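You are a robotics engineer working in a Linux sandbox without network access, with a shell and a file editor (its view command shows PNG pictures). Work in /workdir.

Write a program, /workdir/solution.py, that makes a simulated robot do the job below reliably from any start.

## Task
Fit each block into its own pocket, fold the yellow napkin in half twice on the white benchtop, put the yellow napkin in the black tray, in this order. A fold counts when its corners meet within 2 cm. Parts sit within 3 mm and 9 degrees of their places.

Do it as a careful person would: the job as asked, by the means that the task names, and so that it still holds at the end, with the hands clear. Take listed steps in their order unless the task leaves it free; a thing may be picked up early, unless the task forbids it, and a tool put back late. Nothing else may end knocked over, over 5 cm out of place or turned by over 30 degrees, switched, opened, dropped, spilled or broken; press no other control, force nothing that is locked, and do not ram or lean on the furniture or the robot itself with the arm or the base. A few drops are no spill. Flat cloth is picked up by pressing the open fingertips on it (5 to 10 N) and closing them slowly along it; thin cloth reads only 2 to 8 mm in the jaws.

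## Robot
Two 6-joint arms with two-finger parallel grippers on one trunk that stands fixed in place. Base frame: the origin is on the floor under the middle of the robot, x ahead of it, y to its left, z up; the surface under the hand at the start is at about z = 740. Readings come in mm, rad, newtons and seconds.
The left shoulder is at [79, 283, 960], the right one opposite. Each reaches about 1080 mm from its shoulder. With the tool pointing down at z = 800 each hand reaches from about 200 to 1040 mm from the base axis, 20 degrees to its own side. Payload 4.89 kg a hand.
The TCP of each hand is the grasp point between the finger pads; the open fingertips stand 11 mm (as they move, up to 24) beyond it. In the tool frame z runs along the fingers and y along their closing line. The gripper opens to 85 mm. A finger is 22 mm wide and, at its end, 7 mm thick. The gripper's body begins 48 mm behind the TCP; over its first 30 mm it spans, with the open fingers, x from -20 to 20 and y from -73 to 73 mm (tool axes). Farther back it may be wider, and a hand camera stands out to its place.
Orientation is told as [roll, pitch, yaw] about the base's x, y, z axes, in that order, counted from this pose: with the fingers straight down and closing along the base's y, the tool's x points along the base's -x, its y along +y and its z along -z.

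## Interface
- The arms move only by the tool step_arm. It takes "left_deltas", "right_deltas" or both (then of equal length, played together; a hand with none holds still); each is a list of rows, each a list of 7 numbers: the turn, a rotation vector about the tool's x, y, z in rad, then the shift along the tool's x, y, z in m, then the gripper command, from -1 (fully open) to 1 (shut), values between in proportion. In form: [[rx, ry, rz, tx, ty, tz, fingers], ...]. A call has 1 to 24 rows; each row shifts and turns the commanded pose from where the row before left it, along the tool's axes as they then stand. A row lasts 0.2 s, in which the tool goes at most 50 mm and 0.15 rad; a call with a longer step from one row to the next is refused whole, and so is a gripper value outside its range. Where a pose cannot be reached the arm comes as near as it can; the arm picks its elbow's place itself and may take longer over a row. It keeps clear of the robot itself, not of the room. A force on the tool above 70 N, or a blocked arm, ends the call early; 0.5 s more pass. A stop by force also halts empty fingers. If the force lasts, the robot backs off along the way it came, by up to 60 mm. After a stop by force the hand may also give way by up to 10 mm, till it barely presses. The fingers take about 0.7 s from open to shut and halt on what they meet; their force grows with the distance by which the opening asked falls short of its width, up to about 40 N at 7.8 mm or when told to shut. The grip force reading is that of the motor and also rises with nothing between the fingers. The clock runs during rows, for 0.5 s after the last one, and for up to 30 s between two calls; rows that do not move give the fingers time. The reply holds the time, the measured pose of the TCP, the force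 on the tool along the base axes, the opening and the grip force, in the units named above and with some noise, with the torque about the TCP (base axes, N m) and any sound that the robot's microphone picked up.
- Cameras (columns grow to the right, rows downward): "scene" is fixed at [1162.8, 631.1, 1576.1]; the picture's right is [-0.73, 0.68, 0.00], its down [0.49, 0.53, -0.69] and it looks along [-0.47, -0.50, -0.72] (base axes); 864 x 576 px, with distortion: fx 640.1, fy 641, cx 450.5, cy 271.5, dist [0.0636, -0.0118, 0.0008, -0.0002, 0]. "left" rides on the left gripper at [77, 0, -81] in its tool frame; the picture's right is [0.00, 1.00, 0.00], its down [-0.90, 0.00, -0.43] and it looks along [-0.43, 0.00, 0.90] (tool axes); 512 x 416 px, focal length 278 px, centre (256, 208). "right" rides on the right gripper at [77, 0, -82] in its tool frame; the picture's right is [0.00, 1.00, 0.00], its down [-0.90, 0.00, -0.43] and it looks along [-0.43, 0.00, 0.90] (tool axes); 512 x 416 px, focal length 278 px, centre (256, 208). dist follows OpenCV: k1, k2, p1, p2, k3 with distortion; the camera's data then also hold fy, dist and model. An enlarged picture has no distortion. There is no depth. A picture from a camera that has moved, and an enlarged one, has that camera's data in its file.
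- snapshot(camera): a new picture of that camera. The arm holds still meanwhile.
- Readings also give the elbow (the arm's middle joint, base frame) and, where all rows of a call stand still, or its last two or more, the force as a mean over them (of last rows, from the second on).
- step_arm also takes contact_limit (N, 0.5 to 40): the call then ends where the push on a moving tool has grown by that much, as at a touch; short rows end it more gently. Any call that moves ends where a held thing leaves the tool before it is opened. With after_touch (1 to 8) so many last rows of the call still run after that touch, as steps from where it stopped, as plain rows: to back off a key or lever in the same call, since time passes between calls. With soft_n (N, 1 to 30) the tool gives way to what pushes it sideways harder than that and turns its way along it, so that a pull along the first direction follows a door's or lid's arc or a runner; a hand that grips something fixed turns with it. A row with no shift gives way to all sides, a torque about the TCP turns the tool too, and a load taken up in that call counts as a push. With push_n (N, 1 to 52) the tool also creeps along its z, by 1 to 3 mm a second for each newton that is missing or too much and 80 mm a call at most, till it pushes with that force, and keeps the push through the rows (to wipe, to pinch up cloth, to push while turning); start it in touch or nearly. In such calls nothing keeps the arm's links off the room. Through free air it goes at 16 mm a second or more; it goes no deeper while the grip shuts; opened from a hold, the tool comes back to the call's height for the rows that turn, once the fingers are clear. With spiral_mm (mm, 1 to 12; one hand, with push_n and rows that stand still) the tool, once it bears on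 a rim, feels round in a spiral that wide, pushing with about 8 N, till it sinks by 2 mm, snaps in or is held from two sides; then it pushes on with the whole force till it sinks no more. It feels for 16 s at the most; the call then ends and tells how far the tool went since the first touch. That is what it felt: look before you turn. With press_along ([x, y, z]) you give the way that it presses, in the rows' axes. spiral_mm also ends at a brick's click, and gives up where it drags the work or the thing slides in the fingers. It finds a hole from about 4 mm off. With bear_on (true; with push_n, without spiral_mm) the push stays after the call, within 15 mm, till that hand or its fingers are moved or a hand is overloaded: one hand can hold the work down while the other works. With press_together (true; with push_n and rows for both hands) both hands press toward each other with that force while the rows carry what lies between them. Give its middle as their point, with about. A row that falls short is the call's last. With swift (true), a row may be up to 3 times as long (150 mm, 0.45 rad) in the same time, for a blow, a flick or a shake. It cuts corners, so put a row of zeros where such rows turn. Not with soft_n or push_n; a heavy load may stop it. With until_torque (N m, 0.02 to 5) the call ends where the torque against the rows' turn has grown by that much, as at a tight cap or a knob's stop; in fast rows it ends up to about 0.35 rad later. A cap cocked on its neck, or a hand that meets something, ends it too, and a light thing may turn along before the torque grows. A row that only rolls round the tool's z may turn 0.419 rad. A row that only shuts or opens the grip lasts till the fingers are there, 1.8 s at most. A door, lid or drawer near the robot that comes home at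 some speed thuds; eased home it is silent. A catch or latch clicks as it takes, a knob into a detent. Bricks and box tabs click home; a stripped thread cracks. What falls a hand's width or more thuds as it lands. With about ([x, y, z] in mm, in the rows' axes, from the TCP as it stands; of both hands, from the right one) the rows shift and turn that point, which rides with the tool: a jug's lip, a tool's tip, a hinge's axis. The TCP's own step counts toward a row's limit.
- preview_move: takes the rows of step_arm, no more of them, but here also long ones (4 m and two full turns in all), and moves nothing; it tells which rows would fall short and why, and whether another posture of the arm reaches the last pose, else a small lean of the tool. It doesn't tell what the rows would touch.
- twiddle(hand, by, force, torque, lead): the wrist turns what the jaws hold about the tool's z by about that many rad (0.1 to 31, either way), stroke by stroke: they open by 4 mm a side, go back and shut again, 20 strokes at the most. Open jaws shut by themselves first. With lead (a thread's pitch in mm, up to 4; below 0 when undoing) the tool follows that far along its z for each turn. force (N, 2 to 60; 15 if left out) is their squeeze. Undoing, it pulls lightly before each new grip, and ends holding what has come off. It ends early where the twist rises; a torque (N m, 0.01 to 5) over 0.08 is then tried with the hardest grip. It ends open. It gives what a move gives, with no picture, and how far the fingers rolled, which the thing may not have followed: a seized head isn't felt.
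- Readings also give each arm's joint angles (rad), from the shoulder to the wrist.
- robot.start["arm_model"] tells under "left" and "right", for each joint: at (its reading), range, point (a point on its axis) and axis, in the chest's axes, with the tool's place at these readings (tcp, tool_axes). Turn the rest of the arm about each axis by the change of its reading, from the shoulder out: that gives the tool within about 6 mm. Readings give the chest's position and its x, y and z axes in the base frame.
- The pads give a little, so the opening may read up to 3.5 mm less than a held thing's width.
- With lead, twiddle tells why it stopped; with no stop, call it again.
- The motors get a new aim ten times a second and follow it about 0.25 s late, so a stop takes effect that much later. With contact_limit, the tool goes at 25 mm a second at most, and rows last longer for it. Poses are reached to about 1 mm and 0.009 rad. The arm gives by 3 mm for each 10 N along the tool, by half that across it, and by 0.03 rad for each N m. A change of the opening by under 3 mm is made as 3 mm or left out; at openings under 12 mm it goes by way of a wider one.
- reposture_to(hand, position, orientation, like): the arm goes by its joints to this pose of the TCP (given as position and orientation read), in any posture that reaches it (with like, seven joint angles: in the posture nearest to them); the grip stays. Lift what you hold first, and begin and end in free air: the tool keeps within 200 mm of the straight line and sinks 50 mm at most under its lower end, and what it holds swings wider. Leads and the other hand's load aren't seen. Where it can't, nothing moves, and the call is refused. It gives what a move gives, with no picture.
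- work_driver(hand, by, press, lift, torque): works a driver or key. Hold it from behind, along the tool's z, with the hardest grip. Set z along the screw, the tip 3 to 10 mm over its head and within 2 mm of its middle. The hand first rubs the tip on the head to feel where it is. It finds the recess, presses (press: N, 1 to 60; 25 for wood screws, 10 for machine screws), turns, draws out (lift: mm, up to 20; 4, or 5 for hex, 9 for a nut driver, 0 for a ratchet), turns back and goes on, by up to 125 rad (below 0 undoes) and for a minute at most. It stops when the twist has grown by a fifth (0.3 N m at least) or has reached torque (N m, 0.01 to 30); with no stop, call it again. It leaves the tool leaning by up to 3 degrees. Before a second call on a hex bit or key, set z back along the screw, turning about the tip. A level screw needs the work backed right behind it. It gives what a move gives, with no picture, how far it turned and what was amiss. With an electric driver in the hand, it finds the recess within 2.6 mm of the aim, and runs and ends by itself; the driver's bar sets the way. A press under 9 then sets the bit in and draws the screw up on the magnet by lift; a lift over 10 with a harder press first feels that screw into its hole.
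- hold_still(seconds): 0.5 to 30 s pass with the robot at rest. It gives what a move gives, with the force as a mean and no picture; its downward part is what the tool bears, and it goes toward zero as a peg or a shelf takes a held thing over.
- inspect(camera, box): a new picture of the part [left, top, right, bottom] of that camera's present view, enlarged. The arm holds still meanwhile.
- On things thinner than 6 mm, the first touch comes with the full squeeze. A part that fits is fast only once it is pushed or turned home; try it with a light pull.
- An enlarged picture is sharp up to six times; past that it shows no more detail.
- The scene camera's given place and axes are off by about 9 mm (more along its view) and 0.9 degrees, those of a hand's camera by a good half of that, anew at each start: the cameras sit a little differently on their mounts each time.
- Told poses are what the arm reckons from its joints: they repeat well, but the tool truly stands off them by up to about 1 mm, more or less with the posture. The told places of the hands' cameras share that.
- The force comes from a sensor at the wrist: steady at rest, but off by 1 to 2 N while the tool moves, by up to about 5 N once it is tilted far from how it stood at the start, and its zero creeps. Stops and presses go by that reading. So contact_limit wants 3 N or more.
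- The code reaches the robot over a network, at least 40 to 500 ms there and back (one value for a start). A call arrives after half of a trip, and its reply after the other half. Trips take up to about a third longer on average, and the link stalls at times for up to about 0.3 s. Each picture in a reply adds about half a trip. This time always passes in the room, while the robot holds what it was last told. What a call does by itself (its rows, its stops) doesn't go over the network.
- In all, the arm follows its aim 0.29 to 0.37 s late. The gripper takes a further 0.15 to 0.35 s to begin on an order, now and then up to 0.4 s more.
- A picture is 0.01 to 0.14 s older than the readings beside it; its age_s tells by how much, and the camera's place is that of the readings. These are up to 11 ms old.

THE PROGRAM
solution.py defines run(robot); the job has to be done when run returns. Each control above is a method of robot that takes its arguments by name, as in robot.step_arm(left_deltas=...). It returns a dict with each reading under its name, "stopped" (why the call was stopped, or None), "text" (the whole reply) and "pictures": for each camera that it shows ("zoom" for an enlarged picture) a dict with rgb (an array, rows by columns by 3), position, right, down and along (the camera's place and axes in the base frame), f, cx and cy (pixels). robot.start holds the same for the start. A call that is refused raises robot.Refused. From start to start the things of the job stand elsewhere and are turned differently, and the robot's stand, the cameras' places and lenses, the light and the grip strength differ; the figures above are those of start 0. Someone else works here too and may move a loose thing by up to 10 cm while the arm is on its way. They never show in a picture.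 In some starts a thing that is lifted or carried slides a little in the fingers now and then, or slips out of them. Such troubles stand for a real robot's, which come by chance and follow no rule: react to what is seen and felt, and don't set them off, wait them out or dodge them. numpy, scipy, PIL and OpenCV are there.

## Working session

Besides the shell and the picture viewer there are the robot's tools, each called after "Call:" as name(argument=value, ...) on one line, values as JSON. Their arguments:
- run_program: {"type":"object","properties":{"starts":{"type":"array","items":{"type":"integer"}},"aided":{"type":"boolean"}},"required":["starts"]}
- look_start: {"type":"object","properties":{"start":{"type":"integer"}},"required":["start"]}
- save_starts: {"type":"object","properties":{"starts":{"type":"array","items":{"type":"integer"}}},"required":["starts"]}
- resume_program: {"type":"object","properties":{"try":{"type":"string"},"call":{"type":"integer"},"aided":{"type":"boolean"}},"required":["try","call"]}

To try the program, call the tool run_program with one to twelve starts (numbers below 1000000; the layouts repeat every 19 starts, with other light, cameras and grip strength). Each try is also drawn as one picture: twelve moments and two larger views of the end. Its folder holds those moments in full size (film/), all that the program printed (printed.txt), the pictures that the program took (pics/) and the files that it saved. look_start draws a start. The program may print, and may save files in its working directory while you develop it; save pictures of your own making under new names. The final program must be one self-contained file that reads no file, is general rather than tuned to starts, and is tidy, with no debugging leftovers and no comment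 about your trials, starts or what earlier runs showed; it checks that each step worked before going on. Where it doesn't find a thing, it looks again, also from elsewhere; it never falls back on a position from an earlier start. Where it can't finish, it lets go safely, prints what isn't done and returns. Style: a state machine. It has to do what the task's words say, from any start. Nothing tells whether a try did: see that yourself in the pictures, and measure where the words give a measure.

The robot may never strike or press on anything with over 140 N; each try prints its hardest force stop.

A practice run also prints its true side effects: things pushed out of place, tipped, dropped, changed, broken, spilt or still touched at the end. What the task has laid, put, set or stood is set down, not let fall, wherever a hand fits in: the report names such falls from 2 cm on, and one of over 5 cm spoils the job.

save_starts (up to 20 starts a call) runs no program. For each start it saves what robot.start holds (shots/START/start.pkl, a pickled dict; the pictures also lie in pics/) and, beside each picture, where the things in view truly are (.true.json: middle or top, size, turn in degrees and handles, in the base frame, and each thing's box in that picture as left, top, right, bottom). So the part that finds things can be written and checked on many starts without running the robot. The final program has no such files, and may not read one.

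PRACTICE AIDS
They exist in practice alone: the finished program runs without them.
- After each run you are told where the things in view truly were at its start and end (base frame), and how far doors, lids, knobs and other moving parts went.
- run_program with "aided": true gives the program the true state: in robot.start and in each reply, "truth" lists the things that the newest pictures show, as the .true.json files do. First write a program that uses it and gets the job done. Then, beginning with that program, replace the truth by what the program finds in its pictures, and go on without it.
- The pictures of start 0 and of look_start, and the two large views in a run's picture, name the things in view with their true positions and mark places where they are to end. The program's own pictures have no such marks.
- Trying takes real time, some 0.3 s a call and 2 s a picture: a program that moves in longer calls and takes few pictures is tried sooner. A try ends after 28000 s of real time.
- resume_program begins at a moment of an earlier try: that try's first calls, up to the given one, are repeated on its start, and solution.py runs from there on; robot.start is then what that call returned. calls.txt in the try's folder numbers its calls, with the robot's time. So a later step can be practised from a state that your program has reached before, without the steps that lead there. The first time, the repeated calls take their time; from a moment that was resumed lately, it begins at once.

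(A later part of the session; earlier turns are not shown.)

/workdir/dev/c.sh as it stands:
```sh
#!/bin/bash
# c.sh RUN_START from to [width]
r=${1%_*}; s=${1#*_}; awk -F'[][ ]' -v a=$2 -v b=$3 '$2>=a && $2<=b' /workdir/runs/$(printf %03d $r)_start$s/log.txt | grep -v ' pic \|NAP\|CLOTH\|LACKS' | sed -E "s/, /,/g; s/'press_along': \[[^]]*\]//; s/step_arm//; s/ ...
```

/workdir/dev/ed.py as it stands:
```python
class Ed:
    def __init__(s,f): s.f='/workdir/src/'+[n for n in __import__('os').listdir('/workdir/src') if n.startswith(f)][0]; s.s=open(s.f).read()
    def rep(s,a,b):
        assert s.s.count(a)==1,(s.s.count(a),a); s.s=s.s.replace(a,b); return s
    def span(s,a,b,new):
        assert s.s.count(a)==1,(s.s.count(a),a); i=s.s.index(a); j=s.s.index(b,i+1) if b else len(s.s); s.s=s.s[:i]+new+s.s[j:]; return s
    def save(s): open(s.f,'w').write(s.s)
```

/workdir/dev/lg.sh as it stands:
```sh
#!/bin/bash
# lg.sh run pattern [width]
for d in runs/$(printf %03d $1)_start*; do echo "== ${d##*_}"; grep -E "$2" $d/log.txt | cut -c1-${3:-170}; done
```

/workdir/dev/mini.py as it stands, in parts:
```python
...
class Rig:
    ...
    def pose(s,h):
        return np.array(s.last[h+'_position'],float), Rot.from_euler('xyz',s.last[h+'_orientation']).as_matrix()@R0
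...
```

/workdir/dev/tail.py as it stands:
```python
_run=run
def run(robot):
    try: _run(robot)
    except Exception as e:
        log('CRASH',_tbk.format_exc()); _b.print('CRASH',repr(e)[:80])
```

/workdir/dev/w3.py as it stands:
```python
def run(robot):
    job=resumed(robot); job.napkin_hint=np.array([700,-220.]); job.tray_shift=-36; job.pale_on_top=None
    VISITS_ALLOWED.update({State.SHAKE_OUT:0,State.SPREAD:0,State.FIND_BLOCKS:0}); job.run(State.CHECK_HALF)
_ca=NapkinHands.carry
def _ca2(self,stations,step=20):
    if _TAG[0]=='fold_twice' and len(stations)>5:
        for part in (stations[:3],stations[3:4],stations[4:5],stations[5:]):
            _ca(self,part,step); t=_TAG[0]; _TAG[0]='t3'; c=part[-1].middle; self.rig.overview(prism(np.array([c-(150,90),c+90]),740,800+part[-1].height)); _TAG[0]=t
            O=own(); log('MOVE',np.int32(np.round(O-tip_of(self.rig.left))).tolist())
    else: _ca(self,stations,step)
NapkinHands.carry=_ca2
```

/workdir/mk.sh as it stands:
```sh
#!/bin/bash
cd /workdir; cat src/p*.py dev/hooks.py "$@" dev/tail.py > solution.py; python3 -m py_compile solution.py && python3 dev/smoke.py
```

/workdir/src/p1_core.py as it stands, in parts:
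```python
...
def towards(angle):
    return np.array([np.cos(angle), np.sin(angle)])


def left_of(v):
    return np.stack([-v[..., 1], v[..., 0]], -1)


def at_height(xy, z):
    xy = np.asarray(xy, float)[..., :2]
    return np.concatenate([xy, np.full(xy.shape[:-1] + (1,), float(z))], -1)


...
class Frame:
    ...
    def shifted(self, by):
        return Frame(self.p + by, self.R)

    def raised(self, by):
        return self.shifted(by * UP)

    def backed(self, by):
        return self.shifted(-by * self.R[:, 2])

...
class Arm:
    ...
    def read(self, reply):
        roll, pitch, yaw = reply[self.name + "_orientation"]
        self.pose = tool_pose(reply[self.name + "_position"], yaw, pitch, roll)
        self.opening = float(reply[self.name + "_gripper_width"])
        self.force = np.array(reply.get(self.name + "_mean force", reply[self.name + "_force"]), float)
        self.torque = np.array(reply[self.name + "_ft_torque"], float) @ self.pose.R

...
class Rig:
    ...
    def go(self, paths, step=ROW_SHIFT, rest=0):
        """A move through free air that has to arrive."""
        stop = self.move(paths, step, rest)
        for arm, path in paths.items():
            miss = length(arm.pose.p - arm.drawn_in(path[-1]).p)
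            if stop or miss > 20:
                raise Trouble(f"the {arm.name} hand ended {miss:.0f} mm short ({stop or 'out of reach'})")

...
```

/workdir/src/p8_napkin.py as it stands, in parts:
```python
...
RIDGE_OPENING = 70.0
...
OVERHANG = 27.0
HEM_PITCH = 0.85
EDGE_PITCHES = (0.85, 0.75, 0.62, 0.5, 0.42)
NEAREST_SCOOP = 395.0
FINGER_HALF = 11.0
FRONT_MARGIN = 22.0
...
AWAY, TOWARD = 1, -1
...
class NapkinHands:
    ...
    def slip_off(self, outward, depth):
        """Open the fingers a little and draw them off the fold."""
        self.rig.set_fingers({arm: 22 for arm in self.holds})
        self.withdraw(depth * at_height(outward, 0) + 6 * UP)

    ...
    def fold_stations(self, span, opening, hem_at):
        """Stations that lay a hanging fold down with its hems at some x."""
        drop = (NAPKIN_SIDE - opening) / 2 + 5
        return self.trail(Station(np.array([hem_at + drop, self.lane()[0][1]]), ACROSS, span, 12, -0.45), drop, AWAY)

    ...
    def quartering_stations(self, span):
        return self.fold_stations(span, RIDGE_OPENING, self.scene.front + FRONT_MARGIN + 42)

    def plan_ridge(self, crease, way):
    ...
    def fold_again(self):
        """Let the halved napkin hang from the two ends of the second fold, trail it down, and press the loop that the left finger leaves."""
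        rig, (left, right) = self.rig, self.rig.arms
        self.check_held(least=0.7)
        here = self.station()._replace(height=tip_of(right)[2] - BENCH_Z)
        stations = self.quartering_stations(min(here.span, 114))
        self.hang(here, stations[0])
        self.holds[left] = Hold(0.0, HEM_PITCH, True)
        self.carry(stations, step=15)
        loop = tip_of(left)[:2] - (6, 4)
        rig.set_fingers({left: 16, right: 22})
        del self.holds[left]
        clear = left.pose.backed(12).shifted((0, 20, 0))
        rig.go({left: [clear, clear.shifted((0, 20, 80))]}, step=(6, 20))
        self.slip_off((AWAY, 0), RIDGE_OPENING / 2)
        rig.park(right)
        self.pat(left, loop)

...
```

Call:
resume_program(try="049_start15", call=386, aided=true)

```text
start 15: the program ran to its end; ended at 870 s after 63 calls; force stops 0; side effects: none; picture: runs/072_start15/film.png
truly, at the start (base frame, mm): block board middle [955.0, 77.0, 750.0], turned 40.0 degrees; square block middle [925.0, 253.0, 761.0], turned 166.0 degrees; round block middle [708.0, 32.0, 761.0], turned -103.0 degrees; hexagonal block middle [652.0, -49.0, 761.0], turned -45.0 degrees; triangular block middle [817.0, 362.0, 761.0], turned 133.0 degrees; oblong block middle [677.0, 112.0, 761.0], turned -30.0 degrees; half-round block middle [810.0, 13.0, 761.0], turned -86.0 degrees; pentagonal block middle [741.0, 303.0, 761.0], turned 18.0 degrees; oval block middle [792.0, 108.0, 761.0], turned -159.0 degrees; trapezoid block middle [647.0, 395.0, 761.0], turned -75.0 degrees; yellow napkin middle [818.0, -199.0, 760.0], its own corners [[808.0, -108.0, 741.0], [742.0, -179.0, 741.0], [819.0, -292.0, 741.0], [905.0, -139.0, 741.0]], 27% lying open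; white benchtop top [925.0, -150.0, 740.0], turned -90.0 degrees; kit tray top [770.0, -485.0, 744.0], turned -90.0 degrees; black tray middle [770.0, -485.0, 755.0], turned -90.0 degrees
truly, at the end (base frame, mm): block board middle [955.0, 77.0, 750.0], turned 40.0 degrees; square block middle [877.0, 84.0, 768.0], turned 129.0 degrees; round block middle [919.0, 119.0, 768.0], turned -95.0 degrees; hexagonal block middle [962.0, 155.0, 768.0], turned -21.0 degrees; triangular block middle [910.0, 37.0, 768.0], turned 160.0 degrees; oblong block middle [955.0, 77.0, 768.0], turned 39.0 degrees; half-round block middle [997.0, 114.0, 768.0], turned 40.0 degrees; pentagonal block middle [948.0, 0.0, 768.0], turned -33.0 degrees; oval block middle [990.0, 34.0, 768.0], turned -141.0 degrees; trapezoid block middle [1034.0, 69.0, 768.0], turned 40.0 degrees; yellow napkin middle [741.0, -199.0, 744.0], its own corners [[691.0, -106.0, 745.0], [706.0, -102.0, 741.0], [669.0, -117.0, 748.0], [672.0, -109.0, 750.0]], 26% lying open; white benchtop top [925.0, -150.0, 740.0], turned -90.0 degrees; kit tray top [771.0, -520.0, 744.0], turned -90.0 degrees
```

```bash
cd /workdir; dev/lg.sh 72 'NAP (check_h|h_)|MOVE|FACES|GAPS|CRASH|PRINT|Error|line ' 200; dev/c.sh 72_15 26 32 | cut -c1-150; python3 dev/sh.py 4 380 72_15 h_fold_twice,t3,b_pat,s_check_quarter,s_check_tray
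```

```text
== start15
[6 762s/15] NAP check_half [[622, -47, 741], [615, -48, 748], [618, -378, 751], [611, -380, 751]] open 0.51 top 751.0
[6 762s/15] GAPS check_half [9, 331, 333, 330, 332, 7] MAX 333 
[20 792s/74] NAP check_half [[561, -19, 736], [553, -19, 747], [554, -350, 746], [547, -352, 743]] open 0.5 top 751.0
[20 792s/74] GAPS check_half [13, 331, 333, 331, 333, 7] MAX 333 
[27 807s/113] FACES left 1.9 pitch 0.85
[37 834s/255] NAP h_fold_twice [[542, -124, 816], [560, -121, 823], [513, -124, 815], [513, -121, 808]] open 0.09 top 959.0
[39 838s/277] MOVE [[-50, 40, -117], [-46, 44, -107], [-57, 35, -120], [-53, 40, -127]]
[41 840s/293] MOVE [[-86, 48, -55], [-70, 53, -61], [-109, 41, -57], [-105, 47, -55]]
[43 842s/311] MOVE [[-103, 49, -37], [-88, 54, -43], [-125, 41, -38], [-121, 48, -37]]
[45 844s/328] MOVE [[-108, 55, -12], [-92, 59, -16], [-131, 45, -7], [-127, 53, -9]]
[51 856s/378] GAPS before_pat [16, 24, 19, 40, 35, 9] MAX 41 [[15, 4, -4], [-22, -11, 3], [-19, -2, 4]]
[58 869s/412] GAPS check_quarter [16, 24, 19, 40, 35, 8] MAX 41 [[15, 4, -4], [-22, -11, 3], [-19, -3, 5]]
[59 869s/414] PRINT Gave up at SHAKE_OUT: the napkin is not in the tray, folded twice.
27 8  l p[555.5,-186.2,767.7] a[1.564,0.002,-0.852] f[-1.5,3.0,0.6] t0.08 w1.9
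27 FACES left 1.9 pitch 0.85
29 24  r p[695.7,-188.0,862.4] a[3.133,-0.101,0.007] f[0.0,-0.7,-0.3] t0.09 w69.9
30 1  r p[695.1,-188.0,823.6] a[3.131,-0.099,0.007] f[0.0,-0.4,-0.4] t0.06 w69.9
31 4  r p[698.0,-188.5,791.2] a[3.131,-0.103,-0.002] f[0.1,-0.3,-0.4] t0.05 w69.9
32 9 {lim4} r p[697.8,-188.7,759.0] a[3.131,-0.101,0.0] f[-0.4,0.0,2.0] t-0.01 w69.9 stopped in row 9 (right hand): touch
```

View /workdir/v/a.png

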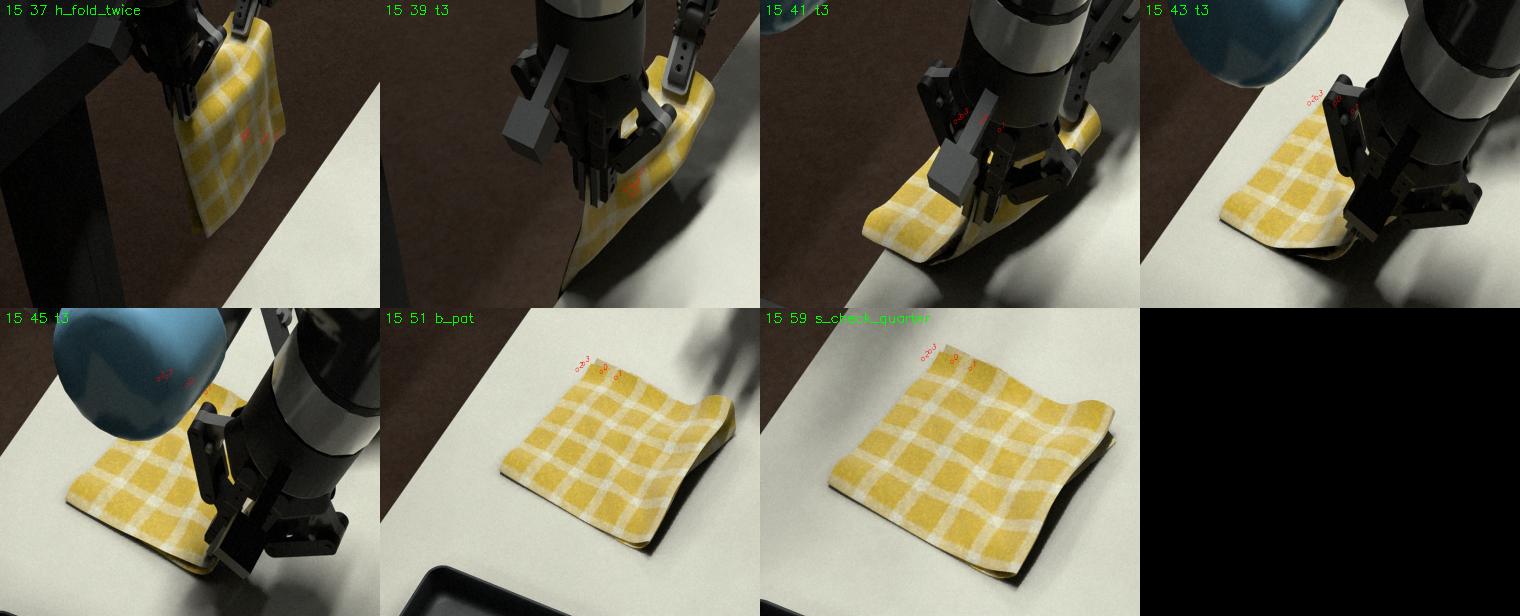

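```bash
cd /workdir
cat > /tmp/e.py <<'E'
exec(open('dev/ed.py').read())
e=Ed('p8')
e.rep('''        return self.fold_stations(span, RIDGE_OPENING, self.scene.front + FRONT_MARGIN + 42)
''','''        """Stations for the second fold; the left hand gets ahead on the way, which draws both halves taut from its grip."""
        stations = self.fold_stations(span, RIDGE_OPENING, self.scene.front + FRONT_MARGIN + 32)
        return [station._replace(line=station.line + LEAD * station.tilt, middle=station.middle - (LEAD * station.tilt * span / 2, 0))
                for station in stations]
''')
e.rep("HEM_PITCH = 0.85\n","HEM_PITCH = 0.85\nLEAD = 0.85\n")
e.rep('''clear = left.pose.backed(12).shifted((0, 20, 0))
        rig.go({left: [clear, clear.shifted((0, 20, 80))]}, step=(6, 20))''','''out = -20 * at_height(towards(stations[-1].line), 0)
        rig.go({left: [left.pose.backed(12).shifted(out), left.pose.backed(12).shifted(2 * out).raised(80)]}, step=(6, 20))''')
e.rep("self.slip_off((AWAY, 0), RIDGE_OPENING / 2)","self.slip_off(left_of(towards(stations[-1].line)), RIDGE_OPENING / 2)")
e.save()
E
python3 /tmp/e.py; ./mk.sh dev/resume521.py dev/w3.py
```

```text
smoke ok
```

Call:
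resume_program(try="049_start15", call=386, aided=true)

```text
start 15: the program ran to its end; ended at 956 s after 97 calls; force stops 0; side effects: none; picture: runs/073_start15/film.png
truly, at the start (base frame, mm): block board middle [955.0, 77.0, 750.0], turned 40.0 degrees; square block middle [925.0, 253.0, 761.0], turned 166.0 degrees; round block middle [708.0, 32.0, 761.0], turned -103.0 degrees; hexagonal block middle [652.0, -49.0, 761.0], turned -45.0 degrees; triangular block middle [817.0, 362.0, 761.0], turned 133.0 degrees; oblong block middle [677.0, 112.0, 761.0], turned -30.0 degrees; half-round block middle [810.0, 13.0, 761.0], turned -86.0 degrees; pentagonal block middle [741.0, 303.0, 761.0], turned 18.0 degrees; oval block middle [792.0, 108.0, 761.0], turned -159.0 degrees; trapezoid block middle [647.0, 395.0, 761.0], turned -75.0 degrees; yellow napkin middle [818.0, -199.0, 760.0], its own corners [[808.0, -108.0, 741.0], [742.0, -179.0, 741.0], [819.0, -292.0, 741.0], [905.0, -139.0, 741.0]], 27% lying open; white benchtop top [925.0, -150.0, 740.0], turned -90.0 degrees; kit tray top [770.0, -485.0, 744.0], turned -90.0 degrees; black tray middle [770.0, -485.0, 755.0], turned -90.0 degrees
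truly, at the end (base frame, mm): block board middle [955.0, 77.0, 750.0], turned 40.0 degrees; square block middle [877.0, 84.0, 768.0], turned 129.0 degrees; round block middle [919.0, 119.0, 768.0], turned -95.0 degrees; hexagonal block middle [962.0, 155.0, 768.0], turned -21.0 degrees; triangular block middle [910.0, 37.0, 768.0], turned 160.0 degrees; oblong block middle [955.0, 77.0, 768.0], turned 39.0 degrees; half-round block middle [997.0, 114.0, 768.0], turned 40.0 degrees; pentagonal block middle [948.0, 0.0, 768.0], turned -33.0 degrees; oval block middle [990.0, 34.0, 768.0], turned -141.0 degrees; trapezoid block middle [1034.0, 69.0, 768.0], turned 40.0 degrees; yellow napkin middle [767.0, -485.0, 747.0], its own corners [[697.0, -404.0, 750.0], [709.0, -397.0, 745.0], [688.0, -413.0, 753.0], [684.0, -407.0, 752.0]], 27% lying open; white benchtop top [925.0, -150.0, 740.0], turned -90.0 degrees; kit tray top [772.0, -485.0, 744.0], turned -90.0 degrees; black tray middle [772.0, -485.0, 755.0], turned -90.0 degrees
```

```bash
cd /workdir; dev/lg.sh 73 'NAP (h_)|MOVE|FACES|GAPS|CRASH|PRINT|Error|line |TRAY' 200; python3 dev/sh.py 4 380 73_15 b_pat,s_check_quarter,s_stow,s_check_tray
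```

```text
== start15
[6 762s/15] GAPS check_half [9, 331, 333, 330, 332, 7] MAX 333 
[20 792s/74] GAPS check_half [15, 332, 334, 331, 333, 7] MAX 334 
[27 807s/104] FACES left 1.9 pitch 0.85
[37 836s/253] NAP h_fold_twice [[551, -123, 817], [562, -121, 823], [510, -125, 816], [512, -123, 807]] open 0.09 top 959.0
[39 839s/275] MOVE [[-63, 47, -104], [-56, 50, -95], [-75, 42, -112], [-72, 46, -118]]
[41 842s/293] MOVE [[-73, 68, -56], [-60, 68, -60], [-95, 65, -53], [-94, 70, -56]]
[43 844s/310] MOVE [[-79, 82, -37], [-66, 81, -42], [-100, 82, -36], [-98, 87, -38]]
[45 846s/325] MOVE [[-87, 77, -10], [-74, 77, -15], [-108, 75, -6], [-107, 81, -8]]
[51 858s/370] GAPS before_pat [14, 20, 19, 34, 33, 6] MAX 35 [[14, 0, -5], [-20, -2, 3], [-19, 4, 2]]
[58 871s/397] GAPS check_quarter [13, 20, 19, 34, 33, 6] MAX 34 [[13, 0, -5], [-20, -2, 3], [-19, 4, 2]]
[74 910s/485] GAPS stow [13, 21, 19, 34, 31, 12] MAX 35 [[12, 5, -2], [-17, -13, 4], [-18, -5, -5]]
[80 926s/522] FACES right 3.3 pitch 0.86
[92 956s/651] TRAY [[-87, -82], [83, -92], [93, 72], [-83, 89]] [[-90, -85, 7], [74, -91, 13], [84, 72, 5], [-88, 78, 12]]
[92 956s/651] GAPS check_tray [14, 13, 13, 27, 27, 7] MAX 28 [[12, 7, -5], [-9, -9, 3], [-13, -3, 2]]
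[93 956s/652] PRINT Done.
```

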